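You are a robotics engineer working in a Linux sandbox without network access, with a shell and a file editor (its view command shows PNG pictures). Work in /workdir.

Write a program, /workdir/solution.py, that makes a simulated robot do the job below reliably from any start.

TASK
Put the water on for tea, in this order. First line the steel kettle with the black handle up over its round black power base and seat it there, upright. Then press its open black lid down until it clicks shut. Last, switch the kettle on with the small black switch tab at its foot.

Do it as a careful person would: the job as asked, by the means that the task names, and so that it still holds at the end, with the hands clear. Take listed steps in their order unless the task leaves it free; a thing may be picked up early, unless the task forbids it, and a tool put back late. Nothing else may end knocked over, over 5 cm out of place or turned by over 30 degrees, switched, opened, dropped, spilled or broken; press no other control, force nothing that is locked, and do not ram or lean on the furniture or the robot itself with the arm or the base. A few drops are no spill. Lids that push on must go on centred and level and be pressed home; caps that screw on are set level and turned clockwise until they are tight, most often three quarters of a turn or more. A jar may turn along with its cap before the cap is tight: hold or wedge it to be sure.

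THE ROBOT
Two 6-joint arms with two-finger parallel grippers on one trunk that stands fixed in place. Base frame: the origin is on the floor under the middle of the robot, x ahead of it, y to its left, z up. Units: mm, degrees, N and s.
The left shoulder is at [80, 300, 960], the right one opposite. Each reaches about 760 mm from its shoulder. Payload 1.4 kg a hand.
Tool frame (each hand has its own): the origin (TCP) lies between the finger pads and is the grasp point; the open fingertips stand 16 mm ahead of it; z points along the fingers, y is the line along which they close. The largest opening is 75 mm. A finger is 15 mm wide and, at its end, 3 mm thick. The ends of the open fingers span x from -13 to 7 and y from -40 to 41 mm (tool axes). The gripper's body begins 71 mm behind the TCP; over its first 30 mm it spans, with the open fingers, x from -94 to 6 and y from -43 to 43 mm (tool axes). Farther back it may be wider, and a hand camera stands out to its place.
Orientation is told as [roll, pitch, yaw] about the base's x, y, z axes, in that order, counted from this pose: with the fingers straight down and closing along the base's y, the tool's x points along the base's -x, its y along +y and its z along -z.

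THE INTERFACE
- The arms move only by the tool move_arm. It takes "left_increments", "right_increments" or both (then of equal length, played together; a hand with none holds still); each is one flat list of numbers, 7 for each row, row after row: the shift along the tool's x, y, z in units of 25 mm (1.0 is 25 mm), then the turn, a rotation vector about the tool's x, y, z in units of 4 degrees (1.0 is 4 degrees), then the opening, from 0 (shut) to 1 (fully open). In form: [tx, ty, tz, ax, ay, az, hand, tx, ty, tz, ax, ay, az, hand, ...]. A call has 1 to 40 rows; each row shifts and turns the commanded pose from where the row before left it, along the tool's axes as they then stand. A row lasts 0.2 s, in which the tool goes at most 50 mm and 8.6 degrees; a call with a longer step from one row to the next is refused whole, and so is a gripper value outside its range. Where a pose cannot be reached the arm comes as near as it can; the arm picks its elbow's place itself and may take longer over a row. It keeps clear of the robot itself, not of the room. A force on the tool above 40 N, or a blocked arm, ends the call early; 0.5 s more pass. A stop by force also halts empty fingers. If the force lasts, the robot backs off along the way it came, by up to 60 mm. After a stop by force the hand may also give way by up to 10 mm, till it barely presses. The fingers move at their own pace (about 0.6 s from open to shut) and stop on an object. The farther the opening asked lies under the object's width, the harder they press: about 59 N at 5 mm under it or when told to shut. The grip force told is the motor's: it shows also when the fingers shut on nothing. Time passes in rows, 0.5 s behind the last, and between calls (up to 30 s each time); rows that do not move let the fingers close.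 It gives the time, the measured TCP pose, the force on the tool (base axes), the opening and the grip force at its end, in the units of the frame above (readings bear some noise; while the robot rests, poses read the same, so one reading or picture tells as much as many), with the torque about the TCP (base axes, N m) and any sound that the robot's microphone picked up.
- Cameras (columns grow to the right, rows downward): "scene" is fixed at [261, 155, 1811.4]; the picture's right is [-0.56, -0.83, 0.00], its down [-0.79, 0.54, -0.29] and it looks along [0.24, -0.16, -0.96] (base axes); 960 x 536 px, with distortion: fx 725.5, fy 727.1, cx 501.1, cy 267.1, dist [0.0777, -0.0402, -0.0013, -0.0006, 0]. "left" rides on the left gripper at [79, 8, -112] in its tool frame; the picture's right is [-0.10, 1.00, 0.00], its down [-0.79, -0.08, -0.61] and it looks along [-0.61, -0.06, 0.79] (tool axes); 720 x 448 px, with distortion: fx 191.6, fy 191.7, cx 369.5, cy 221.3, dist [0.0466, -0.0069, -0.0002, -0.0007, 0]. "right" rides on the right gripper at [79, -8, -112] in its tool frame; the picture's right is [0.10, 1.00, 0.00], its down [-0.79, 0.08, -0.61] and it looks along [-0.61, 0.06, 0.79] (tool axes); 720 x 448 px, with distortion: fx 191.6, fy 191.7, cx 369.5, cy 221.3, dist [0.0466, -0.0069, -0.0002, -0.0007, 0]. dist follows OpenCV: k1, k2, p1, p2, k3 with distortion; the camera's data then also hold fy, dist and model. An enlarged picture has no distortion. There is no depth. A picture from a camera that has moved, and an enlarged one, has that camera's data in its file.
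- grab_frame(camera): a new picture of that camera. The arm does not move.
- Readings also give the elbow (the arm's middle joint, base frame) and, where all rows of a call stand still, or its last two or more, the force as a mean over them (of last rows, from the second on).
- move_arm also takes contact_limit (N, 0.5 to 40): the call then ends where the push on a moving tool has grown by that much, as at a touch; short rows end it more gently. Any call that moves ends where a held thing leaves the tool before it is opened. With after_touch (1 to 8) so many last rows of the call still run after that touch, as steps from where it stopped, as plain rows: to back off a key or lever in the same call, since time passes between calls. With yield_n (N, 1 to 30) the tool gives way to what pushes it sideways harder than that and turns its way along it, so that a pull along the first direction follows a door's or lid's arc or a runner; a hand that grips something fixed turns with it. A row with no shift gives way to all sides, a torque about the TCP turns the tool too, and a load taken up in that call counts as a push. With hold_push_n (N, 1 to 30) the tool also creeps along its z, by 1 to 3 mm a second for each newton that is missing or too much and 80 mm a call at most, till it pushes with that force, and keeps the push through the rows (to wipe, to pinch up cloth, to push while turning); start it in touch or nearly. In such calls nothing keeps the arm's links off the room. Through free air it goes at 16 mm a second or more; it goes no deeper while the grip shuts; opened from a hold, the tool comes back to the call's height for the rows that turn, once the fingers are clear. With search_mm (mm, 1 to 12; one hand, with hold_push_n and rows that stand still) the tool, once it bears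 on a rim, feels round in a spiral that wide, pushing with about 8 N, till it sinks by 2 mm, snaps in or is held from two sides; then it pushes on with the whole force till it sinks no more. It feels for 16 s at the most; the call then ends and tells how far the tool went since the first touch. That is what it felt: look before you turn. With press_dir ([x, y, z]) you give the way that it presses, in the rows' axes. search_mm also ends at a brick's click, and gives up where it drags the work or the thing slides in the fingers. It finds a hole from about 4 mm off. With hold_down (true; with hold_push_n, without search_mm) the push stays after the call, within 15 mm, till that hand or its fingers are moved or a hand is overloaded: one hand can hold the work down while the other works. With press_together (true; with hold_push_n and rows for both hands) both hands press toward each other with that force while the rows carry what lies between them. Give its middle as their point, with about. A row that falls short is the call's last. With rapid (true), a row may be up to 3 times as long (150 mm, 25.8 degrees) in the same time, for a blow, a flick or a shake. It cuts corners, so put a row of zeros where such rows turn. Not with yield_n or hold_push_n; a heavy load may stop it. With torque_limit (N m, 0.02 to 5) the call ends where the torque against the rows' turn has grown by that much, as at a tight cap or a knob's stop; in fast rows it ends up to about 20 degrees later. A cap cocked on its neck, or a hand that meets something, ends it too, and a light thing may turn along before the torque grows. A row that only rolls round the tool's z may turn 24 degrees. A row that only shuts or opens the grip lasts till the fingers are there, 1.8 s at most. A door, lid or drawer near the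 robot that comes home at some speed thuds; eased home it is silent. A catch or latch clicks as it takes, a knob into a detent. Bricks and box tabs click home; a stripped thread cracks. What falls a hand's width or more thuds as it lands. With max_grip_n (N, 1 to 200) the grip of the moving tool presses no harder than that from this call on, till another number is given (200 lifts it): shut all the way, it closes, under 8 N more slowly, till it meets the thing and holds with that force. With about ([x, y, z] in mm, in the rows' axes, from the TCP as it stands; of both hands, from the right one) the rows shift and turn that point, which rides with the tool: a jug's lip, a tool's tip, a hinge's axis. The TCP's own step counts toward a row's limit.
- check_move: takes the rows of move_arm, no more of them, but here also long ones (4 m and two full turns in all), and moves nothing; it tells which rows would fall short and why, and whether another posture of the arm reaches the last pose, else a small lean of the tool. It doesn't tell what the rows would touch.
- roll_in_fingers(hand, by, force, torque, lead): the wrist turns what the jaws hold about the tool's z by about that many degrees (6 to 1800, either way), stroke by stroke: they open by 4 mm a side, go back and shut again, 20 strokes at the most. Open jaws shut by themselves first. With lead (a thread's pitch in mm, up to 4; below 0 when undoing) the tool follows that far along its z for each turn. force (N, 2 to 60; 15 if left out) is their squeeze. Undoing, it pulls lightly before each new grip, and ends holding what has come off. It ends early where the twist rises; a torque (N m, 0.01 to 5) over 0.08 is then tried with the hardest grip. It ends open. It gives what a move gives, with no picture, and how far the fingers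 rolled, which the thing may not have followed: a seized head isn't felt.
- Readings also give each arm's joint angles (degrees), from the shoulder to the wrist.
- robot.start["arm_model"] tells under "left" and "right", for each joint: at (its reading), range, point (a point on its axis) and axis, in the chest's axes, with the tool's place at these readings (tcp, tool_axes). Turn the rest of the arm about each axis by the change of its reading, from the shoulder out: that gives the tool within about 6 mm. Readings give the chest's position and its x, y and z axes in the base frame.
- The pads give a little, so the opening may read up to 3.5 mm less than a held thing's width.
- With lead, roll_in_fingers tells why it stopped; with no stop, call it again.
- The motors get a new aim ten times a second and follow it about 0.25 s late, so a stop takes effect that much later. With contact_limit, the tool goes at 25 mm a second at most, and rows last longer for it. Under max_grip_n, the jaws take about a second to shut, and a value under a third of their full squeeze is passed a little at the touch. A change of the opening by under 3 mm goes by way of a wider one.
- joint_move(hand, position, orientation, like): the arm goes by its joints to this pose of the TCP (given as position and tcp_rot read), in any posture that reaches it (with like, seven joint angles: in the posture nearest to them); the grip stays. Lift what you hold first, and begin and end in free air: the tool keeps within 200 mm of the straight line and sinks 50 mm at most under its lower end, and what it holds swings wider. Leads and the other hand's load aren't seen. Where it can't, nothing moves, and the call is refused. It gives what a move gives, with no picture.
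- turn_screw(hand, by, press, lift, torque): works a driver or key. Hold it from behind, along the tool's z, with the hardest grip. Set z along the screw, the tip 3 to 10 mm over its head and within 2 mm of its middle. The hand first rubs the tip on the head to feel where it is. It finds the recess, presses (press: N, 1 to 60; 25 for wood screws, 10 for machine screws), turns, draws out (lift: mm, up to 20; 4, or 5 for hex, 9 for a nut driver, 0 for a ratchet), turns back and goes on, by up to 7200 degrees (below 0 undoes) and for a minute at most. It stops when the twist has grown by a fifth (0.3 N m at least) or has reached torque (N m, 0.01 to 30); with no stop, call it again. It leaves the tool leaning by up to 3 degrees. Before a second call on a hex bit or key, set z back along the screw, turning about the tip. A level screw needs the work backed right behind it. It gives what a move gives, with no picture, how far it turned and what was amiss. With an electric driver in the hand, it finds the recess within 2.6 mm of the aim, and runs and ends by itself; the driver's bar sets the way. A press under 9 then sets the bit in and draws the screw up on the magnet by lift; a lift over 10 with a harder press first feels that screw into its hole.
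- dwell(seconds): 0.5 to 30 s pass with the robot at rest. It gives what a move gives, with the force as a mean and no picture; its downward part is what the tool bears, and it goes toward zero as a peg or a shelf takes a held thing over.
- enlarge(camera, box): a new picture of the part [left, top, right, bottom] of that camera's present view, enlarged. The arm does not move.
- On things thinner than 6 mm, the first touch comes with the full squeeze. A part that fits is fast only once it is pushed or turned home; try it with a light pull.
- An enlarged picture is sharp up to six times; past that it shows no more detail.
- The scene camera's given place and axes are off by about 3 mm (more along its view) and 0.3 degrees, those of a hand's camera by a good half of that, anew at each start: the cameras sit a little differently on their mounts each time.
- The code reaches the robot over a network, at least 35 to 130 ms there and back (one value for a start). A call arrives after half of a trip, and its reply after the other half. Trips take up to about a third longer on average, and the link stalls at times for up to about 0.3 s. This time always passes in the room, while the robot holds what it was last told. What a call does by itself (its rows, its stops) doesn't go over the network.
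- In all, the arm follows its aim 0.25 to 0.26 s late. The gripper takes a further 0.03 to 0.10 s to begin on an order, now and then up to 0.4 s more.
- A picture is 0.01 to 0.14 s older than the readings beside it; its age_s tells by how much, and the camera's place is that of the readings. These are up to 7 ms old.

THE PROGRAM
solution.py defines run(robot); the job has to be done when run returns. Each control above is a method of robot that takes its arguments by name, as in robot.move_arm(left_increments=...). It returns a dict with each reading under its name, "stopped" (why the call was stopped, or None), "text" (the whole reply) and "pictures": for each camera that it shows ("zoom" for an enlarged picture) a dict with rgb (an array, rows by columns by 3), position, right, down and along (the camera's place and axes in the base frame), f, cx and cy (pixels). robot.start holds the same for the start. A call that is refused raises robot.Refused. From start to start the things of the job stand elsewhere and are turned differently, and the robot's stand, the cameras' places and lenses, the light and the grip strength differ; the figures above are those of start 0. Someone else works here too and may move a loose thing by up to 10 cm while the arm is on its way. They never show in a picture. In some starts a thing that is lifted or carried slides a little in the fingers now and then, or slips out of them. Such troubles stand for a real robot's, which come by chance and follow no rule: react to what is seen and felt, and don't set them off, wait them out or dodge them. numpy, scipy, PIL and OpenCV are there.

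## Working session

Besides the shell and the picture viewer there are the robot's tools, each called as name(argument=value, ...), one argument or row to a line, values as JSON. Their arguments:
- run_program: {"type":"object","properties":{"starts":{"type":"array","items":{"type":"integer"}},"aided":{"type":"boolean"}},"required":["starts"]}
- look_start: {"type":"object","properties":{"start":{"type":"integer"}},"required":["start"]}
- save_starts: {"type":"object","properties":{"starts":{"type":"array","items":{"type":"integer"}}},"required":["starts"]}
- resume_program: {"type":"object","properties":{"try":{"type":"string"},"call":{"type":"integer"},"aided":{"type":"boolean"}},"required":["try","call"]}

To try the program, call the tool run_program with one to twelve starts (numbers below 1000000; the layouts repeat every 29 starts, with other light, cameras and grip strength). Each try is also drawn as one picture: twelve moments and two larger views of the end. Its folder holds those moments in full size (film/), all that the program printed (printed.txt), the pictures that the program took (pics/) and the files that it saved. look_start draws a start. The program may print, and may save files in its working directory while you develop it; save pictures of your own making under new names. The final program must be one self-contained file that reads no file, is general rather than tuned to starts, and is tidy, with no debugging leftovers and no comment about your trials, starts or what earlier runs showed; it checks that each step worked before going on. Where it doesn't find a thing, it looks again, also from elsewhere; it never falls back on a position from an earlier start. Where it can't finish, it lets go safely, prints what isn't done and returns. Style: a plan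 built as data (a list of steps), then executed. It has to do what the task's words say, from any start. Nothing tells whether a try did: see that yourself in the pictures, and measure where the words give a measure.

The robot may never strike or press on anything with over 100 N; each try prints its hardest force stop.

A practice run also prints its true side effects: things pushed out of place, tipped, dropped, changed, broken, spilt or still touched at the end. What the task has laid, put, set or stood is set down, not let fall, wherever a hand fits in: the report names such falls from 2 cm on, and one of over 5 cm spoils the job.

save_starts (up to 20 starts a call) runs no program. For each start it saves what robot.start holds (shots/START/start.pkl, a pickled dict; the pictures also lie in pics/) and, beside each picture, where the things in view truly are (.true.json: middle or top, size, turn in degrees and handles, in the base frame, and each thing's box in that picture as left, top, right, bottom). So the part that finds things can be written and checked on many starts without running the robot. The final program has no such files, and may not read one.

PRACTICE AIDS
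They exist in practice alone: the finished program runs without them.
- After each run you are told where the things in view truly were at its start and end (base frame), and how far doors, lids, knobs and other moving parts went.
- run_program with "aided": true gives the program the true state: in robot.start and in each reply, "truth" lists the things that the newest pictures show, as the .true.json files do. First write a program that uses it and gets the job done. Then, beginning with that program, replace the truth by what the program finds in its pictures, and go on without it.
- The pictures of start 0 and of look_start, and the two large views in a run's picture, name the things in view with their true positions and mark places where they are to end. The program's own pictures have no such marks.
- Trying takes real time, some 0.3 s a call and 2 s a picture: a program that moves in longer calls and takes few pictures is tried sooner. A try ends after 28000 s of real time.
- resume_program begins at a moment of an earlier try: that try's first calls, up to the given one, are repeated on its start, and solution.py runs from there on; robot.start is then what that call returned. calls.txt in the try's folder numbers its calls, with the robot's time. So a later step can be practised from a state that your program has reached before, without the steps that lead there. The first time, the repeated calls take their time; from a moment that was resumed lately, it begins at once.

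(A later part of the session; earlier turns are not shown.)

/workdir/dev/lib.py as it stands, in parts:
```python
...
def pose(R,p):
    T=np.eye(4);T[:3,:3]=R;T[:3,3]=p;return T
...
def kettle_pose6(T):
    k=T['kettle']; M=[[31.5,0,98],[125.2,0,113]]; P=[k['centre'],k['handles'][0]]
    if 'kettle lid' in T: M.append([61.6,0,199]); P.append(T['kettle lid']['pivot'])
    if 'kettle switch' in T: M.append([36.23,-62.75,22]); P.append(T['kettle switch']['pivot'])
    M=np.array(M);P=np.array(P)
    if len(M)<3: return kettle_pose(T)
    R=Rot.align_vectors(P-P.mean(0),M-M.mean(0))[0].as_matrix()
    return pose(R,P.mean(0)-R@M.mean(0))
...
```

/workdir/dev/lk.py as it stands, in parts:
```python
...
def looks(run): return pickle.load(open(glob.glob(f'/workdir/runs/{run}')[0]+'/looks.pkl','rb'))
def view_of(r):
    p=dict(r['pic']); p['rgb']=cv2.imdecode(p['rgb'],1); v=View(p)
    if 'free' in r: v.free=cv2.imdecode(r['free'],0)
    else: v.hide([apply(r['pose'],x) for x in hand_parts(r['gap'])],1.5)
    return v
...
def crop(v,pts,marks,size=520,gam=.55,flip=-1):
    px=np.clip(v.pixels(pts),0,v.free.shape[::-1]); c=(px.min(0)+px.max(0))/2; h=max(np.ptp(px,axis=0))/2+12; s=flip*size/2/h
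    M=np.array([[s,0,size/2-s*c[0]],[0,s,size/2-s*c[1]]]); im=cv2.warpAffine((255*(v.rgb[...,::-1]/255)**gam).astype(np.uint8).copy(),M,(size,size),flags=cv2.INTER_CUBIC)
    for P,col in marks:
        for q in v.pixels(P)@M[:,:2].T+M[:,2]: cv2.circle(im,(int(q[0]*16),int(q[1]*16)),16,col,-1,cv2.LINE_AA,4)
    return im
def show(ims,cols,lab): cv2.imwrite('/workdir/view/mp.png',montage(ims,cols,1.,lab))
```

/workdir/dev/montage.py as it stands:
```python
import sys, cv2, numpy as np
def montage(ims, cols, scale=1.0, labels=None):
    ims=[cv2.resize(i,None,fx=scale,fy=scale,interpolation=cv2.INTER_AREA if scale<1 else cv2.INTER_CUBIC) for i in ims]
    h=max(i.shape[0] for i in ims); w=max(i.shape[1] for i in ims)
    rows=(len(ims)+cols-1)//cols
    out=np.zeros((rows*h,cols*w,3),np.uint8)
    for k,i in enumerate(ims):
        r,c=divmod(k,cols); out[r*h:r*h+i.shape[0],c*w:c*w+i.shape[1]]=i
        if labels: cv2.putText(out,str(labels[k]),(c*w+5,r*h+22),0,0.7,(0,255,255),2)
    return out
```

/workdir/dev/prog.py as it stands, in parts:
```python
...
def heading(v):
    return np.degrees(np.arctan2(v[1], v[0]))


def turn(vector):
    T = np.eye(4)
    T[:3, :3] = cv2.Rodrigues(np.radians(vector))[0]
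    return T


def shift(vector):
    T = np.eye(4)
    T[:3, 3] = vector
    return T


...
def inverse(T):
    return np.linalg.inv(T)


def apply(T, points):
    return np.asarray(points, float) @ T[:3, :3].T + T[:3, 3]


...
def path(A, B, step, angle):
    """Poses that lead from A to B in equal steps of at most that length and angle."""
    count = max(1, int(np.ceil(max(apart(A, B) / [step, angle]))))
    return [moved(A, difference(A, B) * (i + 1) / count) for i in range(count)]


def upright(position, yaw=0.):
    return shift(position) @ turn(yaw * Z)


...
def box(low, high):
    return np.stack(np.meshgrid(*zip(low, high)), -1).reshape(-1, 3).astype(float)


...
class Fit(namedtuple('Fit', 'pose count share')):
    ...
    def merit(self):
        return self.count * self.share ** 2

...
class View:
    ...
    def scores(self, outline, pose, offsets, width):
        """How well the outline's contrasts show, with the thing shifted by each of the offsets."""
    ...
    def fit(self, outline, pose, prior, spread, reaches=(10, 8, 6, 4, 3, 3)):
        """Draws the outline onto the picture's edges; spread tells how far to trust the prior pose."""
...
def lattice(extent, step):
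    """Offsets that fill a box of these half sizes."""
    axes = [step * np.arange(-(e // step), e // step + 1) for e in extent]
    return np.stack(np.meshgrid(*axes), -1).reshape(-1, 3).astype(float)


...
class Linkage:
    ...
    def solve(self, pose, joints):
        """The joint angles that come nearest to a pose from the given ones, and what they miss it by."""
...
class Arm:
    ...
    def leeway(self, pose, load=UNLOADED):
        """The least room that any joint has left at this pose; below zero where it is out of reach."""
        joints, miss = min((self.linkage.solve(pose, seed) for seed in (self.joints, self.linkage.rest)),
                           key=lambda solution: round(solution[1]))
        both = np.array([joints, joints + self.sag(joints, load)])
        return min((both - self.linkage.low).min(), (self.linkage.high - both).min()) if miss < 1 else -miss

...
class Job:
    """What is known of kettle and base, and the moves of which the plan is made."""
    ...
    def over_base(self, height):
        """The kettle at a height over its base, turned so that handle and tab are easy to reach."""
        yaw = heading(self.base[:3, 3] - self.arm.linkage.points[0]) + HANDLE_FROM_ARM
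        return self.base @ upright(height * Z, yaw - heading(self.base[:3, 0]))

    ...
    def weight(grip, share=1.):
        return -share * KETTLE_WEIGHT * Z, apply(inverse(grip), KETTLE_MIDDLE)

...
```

```bash
cd /workdir && sed -n 800,1220p dev/prog.py
```

```text
    # -- moving the empty hand

    def make_room(self):
        """Turns the idle arm out to its side, away from the counter and from the working hand."""
        self.idle_arm.sweep(self.idle_arm.linkage.rest - [28, 0, 0, 0, 0, 0])

    def clearance(self, joints):
        """How far arm and hand stay from the kettle and the counter at these joint angles."""
        points = np.vstack([(part[:, None] + part).reshape(-1, 3) / 2 for part in self.arm.parts(joints)[1:]])
        if self.kettle is None:
            return points[:, 2].min() - self.counter - HINGE[2] - LID_LENGTH
        local = apply(inverse(self.kettle), points)
        beside, above = np.hypot(local[:, 0], local[:, 1]) - BODY_RADII[0], local[:, 2] - HINGE[2] - KNOB[2]
        return min(np.hypot(np.maximum(beside, 0), np.maximum(above, 0)).min(),
                   cdist(local, np.vstack([HANDLE, TAB[:3, 3]])).min() - 15,
                   cdist(local, [apply(lid_frame(self.lid), LID_MIDDLE * X)]).min() - LID_RADIUS,
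                   2 * (points[:, 2].min() - self.counter))

    def swing_over(self, pose, room):
        """Goes over to a pose with the shoulder raised till there is that much room; gives the joints there."""
        start, goal = self.arm.joints, self.arm.linkage.solve(pose, self.arm.joints)[0]
        for lift in range(0, 70, 8):
            rise = np.array([0, -lift, 0, 0, 0, 0])
            if all(self.clearance(start + rise + t * (goal - start)) > room for t in np.linspace(.1, .9, 12)):
                break
        if lift:
            self.arm.sweep(start + rise)
        self.arm.sweep(goal + rise)
        return goal

    def swing(self, pose, room):
        self.arm.sweep(self.swing_over(pose, room))

    @staticmethod
    def choose(options, leeway, ample=12):
        """The first option that leaves the joints ample room, or else the roomiest."""
        rooms = []
        for option in options:
            rooms.append(leeway(option))
            if rooms[-1] >= ample:
                return option
        if max(rooms) < 0:
            raise Trouble('the kettle is out of reach')
        return options[int(np.argmax(rooms))]

    def close_in(self, target, tolerance, speed):
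        """Brings the hand to a pose in the kettle's frame, by sight."""
        self.close_by = True
        for _ in range(5):
            self.arm.go_exactly(self.near @ target, speed)
            self.look_close(turn_doubt=1)
            if (apart(self.arm.pose, self.near @ target) < [tolerance, tolerance]).all():
                return
        if (apart(self.arm.pose, self.near @ target) > [2 * tolerance, 2 * tolerance]).any():
            raise Trouble('the hand does not get to its place')

    def press(self, target, forces):
        """Pushes the fingertips down at a pose in the kettle's frame, ever harder till it clicks or holds."""
        clicks = self.arm.clicks
        with suppress(Stopped):
            for force in forces:
                self.arm.load = (force * Z, FINGERTIP)
                self.arm.go(self.near @ target, GENTLE if force == 0 else SLOW, touching=True)
                if self.arm.clicks > clicks:
                    break
        self.arm.load = Arm.UNLOADED
        self.arm.go(self.near @ shift(35 * Z) @ target, SLOW)

    def back_off(self):
        if self.close_by:
            self.arm.go(self.arm.pose @ shift(-STAND_OFF * Z), FAST)
        self.close_by = False

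    # -- seating the kettle

    def over_base(self, height):
        """The kettle at a height over its base, turned so that handle and tab are easy to reach."""
        yaw = heading(self.base[:3, 3] - self.arm.linkage.points[0]) + HANDLE_FROM_ARM
        return self.base @ upright(height * Z, yaw - heading(self.base[:3, 0]))

    def grasp_leeway(self, grasp, start, end):
        """The room that the joints have while they take the kettle from one pose to another."""
        load, start, end = self.weight(grasp), start @ grasp, end @ grasp
        return min(*(self.arm.leeway(pose @ shift(-STAND_OFF * Z)) + 4 for pose in (start, end)),
                   *(self.arm.leeway(pose, load) for pose in [start] + path(start, end, 130, 40)))

    def make_handy(self):
        """Where no firm grasp reaches all the way to the base, first turns the kettle on the spot."""
        seat = self.over_base(SEAT_HEIGHT)
        angle = self.choose(TURNS, lambda option: max(
            self.grasp_leeway(grasp, self.kettle @ turn(option * Z), seat) for grasp in CARRYING_GRASPS), 5)
        if angle:
            turned = self.kettle @ turn(angle * Z)
            self.approach(TURNING_GRASPS, turned)
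            self.take_handle()
            self.lift_kettle()
            self.put_down(upright(self.free_place[:3, 3], heading(turned[:3, 0])))
            self.survey()

    def approach(self, grasps, goal):
        """Picks a grasp that reaches the goal, and comes down behind the handle if that has stayed put."""
        planned_for = self.kettle
        self.grasp = self.choose(grasps, lambda option: self.grasp_leeway(option, planned_for, goal))
        joints = self.swing_over(self.kettle @ self.grasp @ shift(-STAND_OFF * Z), 100)
        self.survey()
        if (apart(planned_for, self.kettle) > [12, 6]).any():
            raise Trouble('the kettle has been moved')
        self.arm.sweep(joints)

    def approach_handle(self):
        self.approach(CARRYING_GRASPS, self.over_base(SEAT_HEIGHT))

    def take_handle(self):
        self.arm.set_opening(GRASP_OPENING)
        self.near = self.kettle
        self.look_close(35)
        for distance, tolerance, speed in ((55, 5, FAST), (20, 3.5, SLOW), (0, 2.2, GENTLE)):
            self.close_in(self.grasp @ shift(-distance * Z), tolerance, speed)
        self.arm.set_opening(0.)
        if not 1.6 * HANDLE_RADIUS < self.arm.gap < 3 * HANDLE_RADIUS:
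            raise Trouble('the fingers have not got the handle')
        self.look_close()
        seen = self.spot_kettle(self.scene_view(), 1)
        self.kettle, self.grip = self.kettle if seen is None else seen, inverse(self.near) @ self.arm.pose
        if self.gap_to_base() > BASE_RADIUS + BODY_RADII[0]:
            self.free_place = self.standing(0.)

    @staticmethod
    def weight(grip, share=1.):
        return -share * KETTLE_WEIGHT * Z, apply(inverse(grip), KETTLE_MIDDLE)

    def bear(self, share):
        self.arm.load = self.weight(self.grip, share)

    def shift_kettle(self, goal, touching=False):
        """One short move of the held kettle, with its pose kept up by the arm's readings."""
        if self.arm.gap < HANDLE_RADIUS:
            raise Trouble('the kettle has slipped out of the fingers')
        before, hand = self.arm.pose, self.kettle @ self.grip
        try:
            self.arm.go(moved(before, difference(hand, goal @ self.grip)), touching=touching)
        finally:
            self.kettle = moved(hand, difference(before, self.arm.pose)) @ inverse(self.grip)

    def watch(self):
        """Finds the held kettle in the fingers and in the room; gives both cameras' views."""
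        self.near = self.arm.pose @ inverse(self.grip)
        hand_view = self.look_close()
        grip = inverse(self.near) @ self.arm.pose
        self.kettle, self.grip = self.kettle @ self.grip @ inverse(grip), grip
        return hand_view, self.look_over()

    def lift_kettle(self):
        place = self.kettle
        for share, height in ((.4, 0), (.8, 0), (1., 22)):
            self.bear(share)
            self.shift_kettle(shift(height * Z) @ place, touching=True)

    def carry_kettle(self):
        """Carries the kettle over and brings it down in stages, as long as it is seen to be lined up."""
        tries_when_low = misses = 0
        for _ in range(60):
            views = self.watch()
            if (apart(self.grip, self.grasp) > [18, 13]).any():
                raise Trouble('the kettle has slid in the fingers')
            if self.lid_fell_early():
                raise Trouble('the lid has fallen shut')
            sees_base = self.sees_base(*views)
            gap, seat = self.gap_to_base(), inverse(self.over_base(SEAT_HEIGHT)) @ self.kettle
            misses = misses + 1 if gap < 25 and not sees_base else 0
            if misses > 4:
                raise Trouble('the base is not under the kettle')
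            low = seat[2, 3] < 14
            tries_when_low += low
            if sees_base and low and gap < 2 + .4 * tries_when_low and tilt(seat) < 2.5:
                return
            if gap < 8 and misses < 2:
                self.shift_kettle(self.over_base(SEAT_HEIGHT + 9 if sees_base else CARRY_HEIGHT))
                continue
            clear = gap < 16 or righted(self.kettle)[2, 3] > self.counter + BASE_HEIGHT + 5
            step = path(self.kettle, self.over_base(CARRY_HEIGHT), 36, 12)[0] if clear else self.kettle
            if gap > 36 or not clear:
                step = upright([*step[:2, 3], self.counter + CARRY_HEIGHT], heading(step[:3, 0]))
            self.shift_kettle(step)
        raise Trouble('the kettle does not get over its base')

    def lower_kettle(self):
        self.set_down(self.over_base(SEAT_HEIGHT))

    def hand_over(self, pose):
        """Lets what is under the kettle take its weight, bit by bit."""
        (force, point), bias = self.arm.load, self.arm.bias
        for share in (.7, .35, 0.):
            self.arm.load, self.arm.bias = (share * force, point), share * bias
            self.shift_kettle(shift(-2 * Z) @ pose, touching=True)

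    def set_down(self, place):
        for pose in path(self.kettle, shift(-3 * Z) @ place, 8, 4):
            self.shift_kettle(pose, touching=pose[2, 3] < place[2, 3] + 5)
        self.hand_over(place)
        self.release()

    def stand_up(self):
        """Lands a tilted kettle on its edge and tips it upright, in a grip light enough for it to pivot."""
        landed = shift((self.counter - righted(self.kettle)[2, 3]) * Z) @ self.kettle
        self.shift_kettle(landed, touching=True)
        self.hand_over(landed)
        self.arm.set_opening(0., squeeze=12)
        self.arm.load = (-.45 * KETTLE_WEIGHT * Z, np.zeros(3))
        self.look_over()
        place, edge = righted(self.kettle), shift(lowest_edge(self.kettle))
        hand, start = self.kettle @ self.grip, self.arm.pose
        for pose in path(self.kettle @ edge, place @ edge, 8, 4):
            travel = shift((pose @ inverse(edge) @ self.grip)[:3, 3] - hand[:3, 3])
            self.arm.go(travel @ start, touching=True)
        self.kettle, self.grip = place, inverse(place) @ travel @ hand
        self.hand_over(place)
        self.release()

    def follow(self):
        """Keeps track of the held kettle, from above alone if the hand's camera has lost it."""
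        try:
            self.watch()
        except Trouble:
            hand = self.kettle @ self.grip
            self.look_over()
            self.grip = inverse(self.kettle) @ hand
        self.bear(1.)

    def put_down(self, place):
        """Takes the kettle to a place on the counter and leaves it standing there.

        One that has swung far in the fingers goes as it hangs. If it does not get to the place,
        it comes down where it is.
        """
        firm = True
        for _ in range(20):
            self.follow()
            firm &= apart(self.grip, self.grasp)[1] < 13 and self.arm.leeway(place @ self.grip, self.arm.load) > 0
            now = self.kettle if firm else righted(self.kettle)
            goal = place if firm else shift(place[:3, 3] - now[:3, 3]) @ now
            if np.linalg.norm(goal[:2, 3] - now[:2, 3]) < (10 if firm else 20) and apart(now, goal)[1] < 5:
                break
            height = 14 + BASE_HEIGHT * (np.linalg.norm(now[:2, 3] - self.base[:2, 3]) < 2 * BASE_RADIUS)
            lacking = self.counter + height - righted(self.kettle)[2, 3]
            step = shift(lacking * Z) @ now if lacking > 10 else path(now, shift(height * Z) @ goal, 36, 12)[0]
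            self.shift_kettle(step @ inverse(now) @ self.kettle)
        if firm:
            self.set_down(self.standing(0.))
        else:
            self.stand_up()
        self.leave_handle()

    def release(self):
        self.arm.relax()
        self.arm.set_opening(GRASP_OPENING)
        self.near, self.grip = self.arm.pose @ inverse(self.grip), None

    def leave_handle(self):
        self.look_close()
        for distance, speed in ((35, SLOW), (STAND_OFF, FAST)):
            self.arm.go(self.near @ self.grasp @ shift(-distance * Z), speed)
        self.close_by = False

    def is_seated(self):
        """A kettle that stands level and near the middle of the base is down in its recess."""
        if self.near is None or self.gap_to_base() > 25:
            return False
        views = self.look_close(20), self.look_over()
        if tilt(self.kettle) > 1.6:
            return False
        self.kettle = self.standing(SEAT_HEIGHT)
        return self.sees_base(*views) and self.gap_to_base() < 7.5

    # -- lid and switch

    def lid_fell_early(self):
        """A jolt can make the lid fall shut before its turn; a click tells of that, or a picture."""
        if self.arm.clicks:
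            self.arm.clicks, self.lid = 0, 0.
        return self.lid == 0 and len(self.lid_lifts) > 0

    def keep_lid_open(self):
        while self.lid_fell_early():
            self.lift_lid(self.lid_lifts.pop(0))
            self.survey()

    def lift_lid(self, angle):
        """Takes the lid up by its knob. Close to that, the camera sees too little of the kettle to tell its turn."""
        self.near = self.kettle
        fingers = self.choose(KNOB_FINGERS, lambda option: min(
            self.arm.leeway(self.near @ pose) for pose in (*way_to_knob(option), knob_pinch(option, LID_OPEN))), 8)
        overview, close, pinch = way_to_knob(fingers)
        self.arm.set_opening(KNOB_OPENING)
        self.swing(self.near @ overview, 40)
        self.look_close(35)
        self.arm.go_exactly(self.near @ close, FAST)
        self.close_by = True
        self.look_close(turn_doubt=.3)
        self.arm.go_exactly(self.near @ pinch, SLOW)
        self.arm.set_opening(0., squeeze=7)
        for lid in np.linspace(0, angle, 7)[1:]:
            self.arm.go(self.near @ knob_pinch(fingers, lid), SLOW, touching=True)
        self.lid = LID_OPEN
        self.arm.set_opening(KNOB_OPENING)
        self.back_off()

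    def shut_lid(self):
        knob = apply(lid_frame(0.), KNOB)
        arc = [apply(lid_frame(LID_OPEN), KNOB) + 40 * X] + [apply(lid_frame(a), KNOB) - 6 * X + 6 * Z for a in (55, 35, 18)]
        fingers = self.choose(LID_FINGERS, lambda option: min(
            self.arm.leeway(self.near @ fingertip(place, option)) for place in (arc[0], knob - 20 * X)))
        self.arm.set_opening(0.)
        self.swing(self.near @ fingertip(arc[0] + 40 * X + 15 * Z, fingers), 25)
        self.look_close(30)
        self.close_in(fingertip(arc[0], fingers), 4, SLOW)
        clicks = self.arm.clicks
        for place in arc[1:]:
            self.arm.go(self.near @ fingertip(place, fingers), SLOW)
        self.press(fingertip(knob - 8 * X - 4 * Z, fingers), (0, 3) if self.arm.clicks > clicks else (0, 3, 6, 9))
        self.arm.go(self.near @ fingertip(arc[0] + 20 * Z, fingers), FAST)
        self.close_by = False

    def lid_is_shut(self):
        self.look_close(30)
        return self.lid == 0

    def press_tab(self):
        fingers = self.choose(TAB_FINGERS, lambda option: self.arm.leeway(self.near @ TAB @ fingertip(-12 * Z, option)))
        self.swing(self.near @ TAB @ fingertip([55, 0, 95], fingers), 30)
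        self.look_close(35)
        self.close_in(TAB @ fingertip([10, 0, 35], fingers), 5, FAST)
        self.close_in(TAB @ fingertip([3, 0, 12], fingers), 3, SLOW)
        self.press(TAB @ fingertip([3, 0, -11], fingers), (0, 2, 4, 7))

    def lamp_is_lit(self):
        """The tab has a blue lamp that shines while the kettle heats."""
        view = self.look_close()
        patch = view.pixels(apply(self.near @ TAB, lattice([12, 12, 0], 1) - [5, 0, 6]))
        red, _, blue = view.sample(view.rgb, patch[None])[0].T
        return np.sum((blue > red + 25) & (blue > 1.6 * red)) > 12

    def clear_away(self):
        self.back_off()
        self.arm.drive(self.arm.joints + [0, -15, 0, 0, 0, 0])

    # -- after trouble

    def refuge(self):
        """Where the kettle would stand if lowered as it hangs, but kept off the base and near the way it came."""
        self.follow()
        below = righted(self.kettle)
        way = upright(self.free_place[:3, 3], heading(self.base[:3, 3] - self.free_place[:3, 3]))
        room = apart(self.free_place, self.base)[0] - BASE_RADIUS - BODY_RADII[0] - 30
        spot = np.clip(apply(inverse(way), below[:3, 3]), [0, -35, 0], [max(room, 0), 35, 0])
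        return upright(apply(way, spot), heading(below[:3, 0]))

    def let_go(self):
        """Sets down what the hand still holds, and takes the hand away from the kettle."""
        for _ in range(2):
            if self.grip is not None and self.arm.gap > HANDLE_RADIUS:
                with suppress(Trouble):
                    self.put_down(self.refuge())
        if self.grip is not None:
            self.release()
        self.arm.relax()
        if self.arm.gap > HANDLE_RADIUS:
            self.arm.set_opening(GRASP_OPENING)
        self.back_off()

    def recover(self):
        self.let_go()
        self.survey()
        self.near = self.kettle


# ---------------------------------------------------------------------------- the plan

Step = namedtuple('Step', 'aim moves check attempts')

PLAN = [
    Step('seat the kettle on its base',
         [Job.make_room, Job.survey, Job.gauge_counter, Job.make_handy, Job.keep_lid_open, Job.approach_handle,
          Job.take_handle, Job.lift_kettle, Job.carry_kettle, Job.lower_kettle, Job.leave_handle],
         Job.is_seated, 10),
    Step('press the lid shut', [Job.shut_lid], Job.lid_is_shut, 3),
    Step('switch the kettle on', [Job.press_tab], Job.lamp_is_lit, 3),
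]


def carry_out(job, step):
    for _ in range(step.attempts):
        try:
            for move in step.moves:
                move(job)
        except Trouble as trouble:
            print(f'While trying to {step.aim}: {trouble}.')
            with suppress(Trouble):
                job.recover()
        if job.grip is not None:
            return False
        with suppress(Trouble):
            if step.check(job):
                return True
            job.back_off()
    return False


def run(robot):
    job = Job(robot)
    for number, step in enumerate(PLAN):
        if not carry_out(job, step):
            print('Not done: ' + '; '.join(left.aim for left in PLAN[number:]) + '.')
            return
    job.clear_away()
    print('The kettle is on its base, shut and switched on.')
```

```bash
cd /workdir && ls runs/057_start119 && cat runs/057_start119/printed.txt | head -30; head -c 3000 runs/057_start119/log.txt; cat shots/119/pics/000_scene.true.json | head -c 1500; echo; cat dev/debug.py | head -120
```

```text
calls.txt
film
film.png
joints.txt
log.txt
looks.pkl
pics
printed.txt
solution.py
While trying to seat the kettle on its base: the kettle is out of reach.
While trying to seat the kettle on its base: the kettle is out of reach.
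While trying to seat the kettle on its base: the kettle is out of reach.
While trying to seat the kettle on its base: the kettle is out of reach.
While trying to seat the kettle on its base: the kettle is out of reach.
While trying to seat the kettle on its base: the kettle is out of reach.
While trying to seat the kettle on its base: the kettle is out of reach.
While trying to seat the kettle on its base: the kettle is out of reach.
While trying to seat the kettle on its base: the kettle is out of reach.
While trying to seat the kettle on its base: the kettle is out of reach.
Not done: seat the kettle on its base; press the lid shut; switch the kettle on.
[1s] survey  K104/0.81 B46/0.64 | true h 0 tilt 0.1 off [-155.6 -173.4] lid 82 | est h -0 tilt 0.3/0.0 off [-157.7 -175.7]
[1s] survey  K98/0.78 K105/0.81 K104/0.81 b49/0.68 | true h 0 tilt 0.1 off [-155.6 -173.4] lid 82 | est h -1 tilt 0.3/0.0 off [-157.4 -175.9]
[24s] let_go   | true h 0 tilt 0.1 off [-155.6 -173.4] lid 82 | est h -1 tilt 0.3/0.0 off [-157.4 -175.9]
[24s] survey  K105/0.81 K104/0.81 b47/0.66 | true h 0 tilt 0.1 off [-155.6 -173.4] lid 82 | est h -1 tilt 0.2/0.0 off [-157.3 -175.9]
[24s] is_seated False  | true h 0 tilt 0.1 off [-155.6 -173.4] lid 82 | est h -1 tilt 0.2/0.0 off [-157.3 -175.9] | hand [-111.5  247.   127.9]
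[26s] survey  K105/0.81 K105/0.81 b47/0.66 | true h 0 tilt 0.1 off [-155.6 -173.4] lid 82 | est h -0 tilt 0.3/0.0 off [-157.4 -175.8] | hand [-111.5  247.   127.9]
[36s] let_go   | true h 0 tilt 0.1 off [-155.6 -173.4] lid 82 | est h -0 tilt 0.3/0.0 off [-157.4 -175.8] | hand [-111.5  247.1  127.9]
[36s] survey  K104/0.81 K104/0.81 b48/0.68 | true h 0 tilt 0.1 off [-155.6 -173.4] lid 82 | est h -1 tilt 0.3/0.0 off [-157.3 -175.8] | hand [-111.5  247.1  127.9]
[36s] is_seated False  | true h 0 tilt 0.1 off [-155.6 -173.4] lid 82 | est h -1 tilt 0.3/0.0 off [-157.3 -175.8] | hand [-111.3  247.1  127.8]
[38s] survey  K105/0.81 K105/0.81 b48/0.68 | true h 0 tilt 0.1 off [-155.6 -173.4] lid 82 | est h -0 tilt 0.3/0.0 off [-157.5 -175.8] | hand [-111.3  247.1  127.8]
[48s] let_go   | true h 0 tilt 0.1 off [-155.6 -173.4] lid 82 | est h -0 tilt 0.3/0.0 off [-157.5 -175.8] | hand [-111.3  247.1  127.8]
[48s] survey  K105/0.81 K106/0.82 b48/0.68 | true h 0 tilt 0.1 off [-155.6 -173.4] lid 82 | est h -1 tilt 0.3/0.0 off [-157.5 -175.8] | hand [-111.3  247.1  127.8]
[48s] is_seated False  | true h 0 tilt 0.1 off [-155.6 -173.4] lid 82 | est h -1 tilt 0.3/0.0 off [-157.5 -175.8] | hand [-111.7  247.   127.8]
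[50s] survey  K104/0.81 K106/0.82 b46/0.65 | true h 0 tilt 0.1 off [-155.6 -173.4] lid 82 | est h -1 tilt 0.3/0.0 off [-157.3 -175.7] | hand [-111.7  247.   127.8]
[60s] let_go   | true h 0 tilt 0.1 off [-155.6 -173.4] lid 82 | est h -1 tilt 0.3/0.0 off [-157.3 -175.7] | hand [-111.7  247.   127.8]
[60s] survey  K104/0.81 K106/0.82 b47/0.66 | true h 0 tilt 0.1 off [-155.6 -173.4] lid 82 | est h -1 tilt 0.3/0.0 off [-157.3 -175.8] | hand [-111.7  247.   127.8]
[60s] is_seated False  | true h 0 tilt 0.1 off [-155.6 -173.4] lid 82 | est h -1 tilt 0.3/0.0 off [-157.3 -175.8] | hand [-111.5  247.1  127.8]
[63s] survey  K106/0.82 K104/0.81 b46/0.65 | true h 0 tilt 0.1 off [-155.6 -173.4] lid 82 | est h -1 tilt 0.3/0.0 off [-157.3 -175.8] | hand [-111.5  247.1  127.8]
[72s] let_go   | true h 0 tilt 0.1 off [-155.6 -173.4] lid 82 | est h -1 tilt 0.3/0.0 off [-157.3 -175.8] | hand [-111.5  247.1  127.8]
[72s] survey  K104/0.81 K105/0.81 b46/0.65 | true h 0 tilt 0.1 off [-155.6 -173.4] lid 82 | est h -0 tilt 0.3/0.0 off [-157.5 -175.8] | hand [-111.5  247.1  127.8]
[72s] is_seated False  | true h 0 tilt 0.1 off [-155.6 -173.4] {"time_s": 0.0, "things": [{"name": "kettle", "centre": [550.0, 77.0, 858.0], "size": [219.0, 156.0, 196.0], "yaw": -149.0, "tilt": 0, "foot_top_z": [760.0, 956.0], "handles": [[470.0, 29.0, 873.0]], "box": [407, 215, 561, 357]}, {"name": "kettle base", "top": [733.0, 267.0, 777.0], "size": [20.0, 20.0], "yaw": -125.0}, {"name": "kettle lid", "centre": [532.0, 66.0, 1016.0], "handles": [[513.0, 55.0, 1036.0]], "moves": "turns", "axis": [0.51, -0.86, 0.0], "pivot": [524.0, 62.0, 959.0], "now": 81.8, "shut_open": [0.0, 82.0], "box": [482, 198, 526, 292]}, {"name": "kettle switch", "centre": [480.0, 148.0, 782.0], "handles": [[476.0, 150.0, 786.0]], "moves": "turns",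 "axis": [-0.49, -0.87, 0.0], "pivot": [514.0, 129.0, 782.0], "now": 0.0, "shut_open": [0.0, 14.0], "box": [473, 351, 493, 384]}, {"name": "gym card", "centre": [665.0, -127.0, 761.0], "size": [85.0, 54.0, 2.0], "yaw": -130.0, "tilt": 0, "foot_top_z": [760.0, 762.0], "box": [513, 178, 565, 206]}, {"name": "kettle base", "centre": [733.0, 267.0, 771.0], "size": [179.0, 179.0, 23.0], "yaw": -35.0, "tilt": 0, "foot_top_z": [760.0, 783.0], "box": [256, 246, 379, 361]}, {"name": "library card", "centre": [718.0, -180.0, 761.0], "size": [85.0, 54.0, 2.0], "yaw": -135.0, "tilt": 0, "foot_top_z": [760.0, 762.0], "box": [516, 139, 568, 169]}, {"name": "old drive", "centre": [799.0, -247.0, 765.0], "size": [70.0, 100.0, 10.0], "yaw": -50.0, "tilt": 0, "foot_top_z": [760.0, 769.0], "box": [508, 81, 571, 124]}]}


# ======== development hooks
import pickle, sys, time, copy
sys.path.insert(0,'/workdir/dev')
import lib as _lib
np.set_printoptions(precision=1,suppress=True,linewidth=200)
_LOG=open('log.txt','w'); _S=dict(r=None,T={},views=[],calls=0)
def _log(*a): print(f"[{_S['r']['time_s']:.0f}s]" if _S['r'] else '',*a,file=_LOG,flush=True)
_read=Arm.read
def _r(self,reply):
    _S['r']=reply
    if reply.get('truth'): _S['T'].update(_lib.truth(reply['truth']))
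    e=_lib.extra(reply)
    if e and reply is not self.robot.start and any('heard' in l or 'stop' in l for l in e): _log('  reply',e)
    return _read(self,reply)
Arm.read=_r
_fk=Job.find_kettle
def _f(j,*a):
    lid=j.lid; f=_fk(j,*a); _S.setdefault('fits',[]).append(f"K{f.count}/{f.share:.2f}"+('' if lid==j.lid else f' LID={j.lid:.0f}')); return f
Job.find_kettle=_f
_search=View.search
def _s(self,outline,*a):
    f=_search(self,outline,*a)
    if outline is base_outline: _S.setdefault('fits',[]).append(f"B{f.count}/{f.share:.2f}")
    return f
View.search=_s
_fit=View.fit
def _ft(self,outline,*a):
    f=_fit(self,outline,*a)
    if outline is base_outline and len(a)==4: _S.setdefault('fits',[]).append(f"b{f.count}/{f.share:.2f}")
    return f
View.fit=_ft
_init=View.__init__
def _i(self,p):
    self.pic=p; _init(self,p)
View.__init__=_i
def _state(j):
    s=' '.join(_S.pop('fits',[])); T=_S['T']
    if 'kettle' in T and j.kettle is not None:
        K=_lib.kettle_pose6(T); b=np.array(T['kettle base']['centre'])
        s+=f" | true h {K[2,3]-760:.0f} tilt {tilt(K):.1f} off {K[:2,3]-b[:2]} lid {T['kettle lid']['now']:.0f}"
    if j.kettle is not None and j.base is not None:
        s+=f" | est h {j.kettle[2,3]-j.base[2,3]:.0f} tilt {tilt(j.kettle):.1f}/{tilt(j.base):.1f} off {j.kettle[:2,3]-j.base[:2,3]}"
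    if j.near is not None:
        H=inverse(j.near)@j.arm.pose; s+=f" | hand {H[:3,3]}"
        if j.grip is not None: s+=f" slid {difference(j.grasp,j.grip)[3:]} gap {j.arm.gap} F {_S['r'][j.arm.hand+'_gripper_force']} bias {j.arm.bias}"
    return s
def _wrap(name):
    if not hasattr(Job,name): return None
    f=getattr(Job,name)
    def w(j,*a,**k):
        try: r=f(j,*a,**k)
        except Trouble as t: _log(name,'TROUBLE',t,_state(j)); raise
        caller=sys._getframe(1).f_code.co_name
        if (name,caller) in (('watch','carry_kettle'),('sees_base','is_seated')): return r
        _log({'sees_base':'watch'}.get(name,name),r if isinstance(r,(bool,np.bool_)) else '',_state(j), *(('grasp',[i for i,g in enumerate(TURNING_GRASPS) if g is j.grasp],'q',j.arm.joints.round()) if name=='approach' else ())); return r
    setattr(Job,name,w); return w
_W={n:_wrap(n) for n in ('survey','approach','close_in','take_handle','lift_kettle','watch','sees_base','carry_kettle','put_down','set_down','leave_handle','is_seated','shut_lid','lid_is_shut','press','press_tab','lamp_is_lit','let_go','lift_lid')}
PLAN=[Step(s.aim,[_W.get(m.__name__,m) for m in s.moves],_W.get(s.check.__name__,s.check),s.attempts) for s in PLAN]

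class _Proxy:
    def __init__(s,r): s._r=r
    def __getattr__(s,n):
        a=getattr(s._r,n)
        if n not in ('grab_frame','enlarge'): return a
        def f(**k):
            r=a(**k)
            if 'heard' in r['text']: _log('  picture reply',r['text'])
            if r.get('truth'): _S['T'].update(_lib.truth(r['truth']))
            return r
        return f
_run=run
def run(robot):
    t=time.time(); c=time.process_time()
    try: _run(_Proxy(robot))
    finally:
        _log('real',round(time.time()-t),'cpu',round(time.process_time()-c))
        for r in _LK: r['pic']=dict(r['pic'],rgb=cv2.imencode('.jpg',np.asarray(r['pic']['rgb'],np.uint8),[1,98])[1]); r['free']=cv2.imencode('.png',r['free'])[1]
        pickle.dump(_LK,open('looks.pkl','wb'))
_JL=open('joints.txt','w')
def _jw(name):
    f=getattr(Arm,name)
    def w(a,command,x):
        if name=='send_line' and sys._getframe(1).f_code.co_name=='send_joints': _log('REFUSED',a.joints,a.load[0])
        before=a.joints.copy(); aim=a.linkage.solve(command,a.joints)[0]
        try: f(a,command,x)
        finally: print(name[5],_S['r']['time_s'],round(a.load[0][2],1),*np.r_[before,aim,a.joints,a.sag(a.joints,a.load),a.bias].round(3),file=_JL,flush=True)
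    setattr(Arm,name,w)
_jw('send_line'); _jw('send_joints')

_LK=[]
def _vw(name):
    f=getattr(Job,name)
    def w(j,*a):
        v=f(j,*a)
        _LK.append(dict(kind=name,by=sys._getframe(1).f_code.co_name,t=_S['r']['time_s'],pic=v.pic,free=v.free.copy(),T=dict(_S['T']),pose=j.arm.pose,gap=j.arm.gap,
            state={k:x for k,x in vars(j).items() if k not in ('robot','arm','idle_arm')}))
        return v
    setattr(Job,name,w)
_vw('hand_view'); _vw('scene_view')
```

```bash
cd /workdir && cat dev/lk.py | head -60; ls shots | tr '\n' ' '; cat > dev/t40.py <<'E'
import sys,pickle,types,numpy as np
sys.path.insert(0,'dev')
import prog as P, lib, json
np.set_printoptions(precision=1,suppress=True,linewidth=200)
L=pickle.load(open('runs/057_start119/looks.pkl','rb'))
st=pickle.load(open('shots/119/start.pkl','rb'))
s=L[2]['state']
print(s['kettle'],P.heading(s['kettle'][:3,0]),s['base'][:3,3], P.heading(s['base'][:3,0]))
T=L[2]['T']; print(T['kettle'],T['kettle base'])
print(st['chest position'],st['chest axes'])
r=types.SimpleNamespace(start=st)
j=P.Job(r); j.kettle=s['kettle']; j.base=s['base']
print(j.arm.linkage.low,j.arm.linkage.high,j.arm.linkage.points[0],j.arm.linkage.rest)
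seat=j.over_base(P.SEAT_HEIGHT)
for t in P.TURNS:
  for gi,g in enumerate(P.CARRYING_GRASPS):
    a=j.kettle@P.turn(t*P.Z)@g; e=seat@g; load=j.weight(g)
    print(t,gi,[round(j.arm.leeway(p@P.shift(-P.STAND_OFF*P.Z))+4,1) for p in (a,e)],[round(j.arm.leeway(p,load),1) for p in [a]+P.path(a,e,130,40)], j.arm.linkage.solve(e,j.arm.joints))
E
python3 dev/t40.py
```

```text
import sys,pickle,glob; sys.path.insert(0,'/workdir/dev')
from prog import *
from montage import montage
import lib
np.set_printoptions(precision=1,suppress=True,linewidth=200)
def looks(run): return pickle.load(open(glob.glob(f'/workdir/runs/{run}')[0]+'/looks.pkl','rb'))
def view_of(r):
    p=dict(r['pic']); p['rgb']=cv2.imdecode(p['rgb'],1); v=View(p)
    if 'free' in r: v.free=cv2.imdecode(r['free'],0)
    else: v.hide([apply(r['pose'],x) for x in hand_parts(r['gap'])],1.5)
    return v
def at(L,t,kind='hand_view'): return min([r for r in L if r.get('kind','hand_view')==kind],key=lambda r:abs(r['t']-t))
def job_of(r):
    j=Job.__new__(Job)
    vars(j).update(r['state'] if 'state' in r else {k:r[k] for k in ('near','lid','kettle','base','counter')})
    j.hand_view=lambda: view_of(r); j.scene_view=lambda *a: view_of(r); return j
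def crop(v,pts,marks,size=520,gam=.55,flip=-1):
    px=np.clip(v.pixels(pts),0,v.free.shape[::-1]); c=(px.min(0)+px.max(0))/2; h=max(np.ptp(px,axis=0))/2+12; s=flip*size/2/h
    M=np.array([[s,0,size/2-s*c[0]],[0,s,size/2-s*c[1]]]); im=cv2.warpAffine((255*(v.rgb[...,::-1]/255)**gam).astype(np.uint8).copy(),M,(size,size),flags=cv2.INTER_CUBIC)
    for P,col in marks:
        for q in v.pixels(P)@M[:,:2].T+M[:,2]: cv2.circle(im,(int(q[0]*16),int(q[1]*16)),16,col,-1,cv2.LINE_AA,4)
    return im
def show(ims,cols,lab): cv2.imwrite('/workdir/view/mp.png',montage(ims,cols,1.,lab))
0 1 10 11 119 12 13 14 15 16 17 18 19 2 3 4 5 6 7 8 9 [[  1.   -0.3   0.  577.7]
 [  0.3   1.   -0.   98.9]
 [ -0.    0.    1.  758.2]
 [  0.    0.    0.    1. ]] 17.32912221536545 [736.6 274.4 757.8] -5.941179181650664e-10
{'name': 'kettle', 'centre': [550.0, 77.0, 858.0], 'size': [219.0, 156.0, 196.0], 'yaw': -149.0, 'tilt': 0, 'foot_top_z': [760.0, 956.0], 'handles': [[470.0, 29.0, 873.0]]} {'name': 'kettle base', 'centre': [733.0, 267.0, 771.0], 'size': [179.0, 179.0, 23.0], 'yaw': -35.0, 'tilt': 0, 'foot_top_z': [760.0, 783.0]}
[0.0, 0.1, 960.1] [[1.0, 0.0, 0.0], [0.0, 1.0, 0.0], [0.0, 0.0, 1.0]]
[-148.  -88.    2.  -88.    2. -118.] [173. 118. 175.  88. 178. 118.] [ 60.  300.1 919.2] [ 0.2 26.7 93.2 60.1 90.4 -0.2]
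0 0 [np.float64(-341.8), np.float64(41.3)] [np.float64(-297.7), np.float64(-252.0), np.float64(-186.4), np.float64(21.4), np.float64(26.0)] (array([  6.3,  37.7, 106.1, -43.2,  96. ,  80.4]), np.float64(0.0008310580397263855))
0 1 [np.float64(-333.9), np.float64(35.6)] [np.float64(-289.1), np.float64(-234.6), np.float64(-169.0), np.float64(25.2), np.float64(22.1)] (array([  2.8,  40.5, 105. , -47.4,  83.1,  83.1]), np.float64(0.002324055073044823))
25 0 [np.float64(-342.4), np.float64(41.3)] [np.float64(-301.6), np.float64(-270.4), np.float64(-232.7), np.float64(-186.5), np.float64(24.0), np.float64(26.0)] (array([  6.3,  37.7, 106.1, -43.2,  96. ,  80.4]), np.float64(0.0008310580397263855))
25 1 [np.float64(-349.2), np.float64(35.6)] [np.float64(-310.1), np.float64(-257.5), np.float64(-219.3), np.float64(-118.8), np.float64(26.5), np.float64(22.1)] (array([  2.8,  40.5, 105. , -47.4,  83.1,  83.1]), np.float64(0.002324055073044823))
-25 0 [np.float64(-326.2), np.float64(41.3)] [np.float64(-279.8), np.float64(-245.7), np.float64(-140.2), np.float64(25.1), np.float64(26.0)] (array([  6.3,  37.7, 106.1, -43.2,  96. ,  80.4]), np.float64(0.0008310580397263855))
-25 1 [np.float64(-312.0), np.float64(35.6)] [np.float64(-266.9), np.float64(-218.4), np.float64(-50.1), np.float64(27.1), np.float64(22.1)] (array([  2.8,  40.5, 105. , -47.4,  83.1,  83.1]), np.float64(0.002324055073044823))
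40 0 [np.float64(-316.7), np.float64(41.3)] [np.float64(-278.2), np.float64(-183.3), np.float64(-70.7), np.float64(10.7), np.float64(36.8), np.float64(26.0)] (array([  6.3,  37.7, 106.1, -43.2,  96. ,  80.4]), np.float64(0.0008310580397263855))
40 1 [np.float64(-337.0), np.float64(35.6)] [np.float64(-300.0), np.float64(-219.3), np.float64(-97.1), np.float64(-10.5), np.float64(38.6), np.float64(22.1)] (array([  2.8,  40.5, 105. , -47.4,  83.1,  83.1]), np.float64(0.002324055073044823))
-40 0 [np.float64(-311.8), np.float64(41.3)] [np.float64(-268.9), np.float64(-199.2), np.float64(19.7), np.float64(26.0)] (array([  6.3,  37.7, 106.1, -43.2,  96. ,  80.4]), np.float64(0.0008310580397263855))
-40 1 [np.float64(-294.6), np.float64(35.6)] [np.float64(-254.3), np.float64(-127.3), np.float64(24.4), np.float64(22.1)] (array([  2.8,  40.5, 105. , -47.4,  83.1,  83.1]), np.float64(0.002324055073044823))
55 0 [np.float64(-273.0), np.float64(41.3)] [np.float64(-237.4), np.float64(-111.6), np.float64(-4.9), np.float64(39.4), np.float64(26.0)] (array([  6.3,  37.7, 106.1, -43.2,  96. ,  80.4]), np.float64(0.0008310580397263855))
55 1 [np.float64(-303.4), np.float64(35.6)] [np.float64(-269.3), np.float64(-140.3), np.float64(-32.6), np.float64(32.8), np.float64(22.1)] (array([  2.8,  40.5, 105. , -47.4,  83.1,  83.1]), np.float64(0.002324055073044823))
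-55 0 [np.float64(-198.5), np.float64(41.3)] [np.float64(-223.8), np.float64(-184.0), np.float64(23.1), np.float64(26.0)] (array([  6.3,  37.7, 106.1, -43.2,  96. ,  80.4]), np.float64(0.0008310580397263855))
-55 1 [np.float64(-166.6), np.float64(35.6)] [np.float64(-230.7), np.float64(-136.0), np.float64(26.0), np.float64(22.1)] (array([  2.8,  40.5, 105. , -47.4,  83.1,  83.1]), np.float64(0.002324055073044823))
```

```bash
cd /workdir && cat > dev/t41.py <<'E'
from lk import *
L=looks('057_start119')
for r in L[:4]: print(r['kind'],r['by'],r['t'])
r=L[0]; v=view_of(r); K=lib.kettle_pose6(r['T'])
out=partial(kettle_outline,lid=82.)
ims=[];lab=[]
W=L[2]['state']['kettle']
for name,P0 in (('true',K),('wrong',W)):
    f=v.fit(out,P0,P0,[30,30,8,3,3,15])
    print(name,f.count,f.share,f.merit(),f.pose[:3,3],heading(f.pose[:3,0]))
    rows=out(apply(inverse(f.pose),v.eye))
    ims.append(crop(v,apply(K,box([-150,-150,0],[150,150,300])),[(apply(f.pose,rows[:,:3]),(0,0,255))],flip=1,size=640,gam=.8)); lab.append(name)
ims.append(crop(v,apply(K,box([-150,-150,0],[150,150,300])),[],flip=1,size=640,gam=.8)); lab.append('')
show(ims,3,lab)
nearby=lattice([20,20,0],5)
for yaw in range(0,360,12):
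    p=upright(W[:3,3],yaw); s=v.scores(out,p,nearby,4); q=shift(nearby[s.argmax()])@p
    f=v.fit(out,q,q,[30,30,8,3,3,15])
    print(yaw,round(s.max(),4),nearby[s.argmax()],f.count,round(f.share,2),round(f.merit(),1),f.pose[:3,3],round(heading(f.pose[:3,0])%360))
print(K[:3,3])
E
cd dev && python3 t41.py
```

```text
scene_view survey 1.2
scene_view look_over 1.2
scene_view survey 1.2
scene_view survey 23.7
true 190 1.0 190.0 [578.7  99.  758.8] -149.33134063700942
wrong 105 0.813953488372093 69.5646295294754 [579.   98.7 757.6] 17.638944230990475
0 0.2644 [0. 0. 0.] 99 0.8 64.1 [578.9  98.8 757.8] 2
12 0.2434 [0. 0. 0.] 104 0.81 67.6 [579.   98.7 757.4] 18
24 0.2341 [0. 0. 0.] 106 0.82 70.5 [579.   98.7 757.6] 18
36 0.1714 [0. 0. 0.] 104 0.78 63.6 [579.   98.6 756.9] 32
48 0.1559 [0. 0. 0.] 97 0.84 67.8 [578.8  98.7 758.1] 58
60 0.1804 [0. 0. 0.] 93 0.83 64.1 [578.8  98.7 758. ] 58
72 0.1386 [0. 0. 0.] 86 0.73 45.7 [578.8  98.8 757.9] 67
84 0.1293 [0. 0. 0.] 78 0.71 39.2 [579.   98.5 756.9] 77
96 0.1177 [0. 0. 0.] 59 0.63 23.2 [578.8 100.9 764.6] 94
108 0.0903 [0. 0. 0.] 53 0.51 13.8 [580.4 100.7 755. ] 110
120 0.0921 [0. 0. 0.] 64 0.59 22.5 [578.7 100.4 760.2] 123
132 0.1151 [0. 0. 0.] 56 0.54 16.6 [578.9 100.3 758.8] 127
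144 0.1242 [0. 0. 0.] 78 0.66 33.5 [578.8  98.9 759.2] 149
156 0.1192 [0. 0. 0.] 78 0.65 33.0 [579.3  98.8 756.4] 149
168 0.1376 [0. 0. 0.] 64 0.56 19.8 [578.6  99.  761.9] 165
180 0.1267 [0. 0. 0.] 68 0.56 21.1 [579.2  98.  754.6] 176
192 0.1228 [0. 0. 0.] 76 0.56 23.7 [579.1  98.8 757.1] 190
204 0.2103 [ 0. -5.  0.] 190 1.0 190.0 [578.7  99.  758.7] 211
216 0.223 [0. 5. 0.] 190 1.0 190.0 [578.7  99.  758.7] 211
228 0.1234 [-20.  20.   0.] 144 0.83 99.8 [578.7  99.  759.4] 211
240 0.1493 [0. 0. 0.] 91 0.49 21.5 [579.6  98.7 756.3] 243
252 0.1539 [0. 0. 0.] 82 0.43 15.0 [579.2  98.7 756.1] 251
264 0.1552 [0. 0. 0.] 91 0.54 27.0 [579.3  98.8 756.3] 270
276 0.1933 [0. 0. 0.] 96 0.66 42.1 [579.7  98.7 755.2] 281
288 0.196 [0. 0. 0.] 93 0.67 42.2 [579.5  98.7 755.7] 291
300 0.2148 [0. 0. 0.] 101 0.75 57.4 [579.4  98.7 756.3] 303
312 0.2309 [0. 0. 0.] 92 0.69 43.4 [578.9  98.6 757.2] 309
324 0.2349 [0. 0. 0.] 91 0.71 46.0 [578.8  98.8 758.5] 315
336 0.2411 [0. 0. 0.] 101 0.78 61.9 [578.4  99.1 760.2] 344
348 0.2598 [0. 0. 0.] 97 0.77 57.5 [578.5  99.1 759.8] 344
[577.4  93.6 760.2]
```

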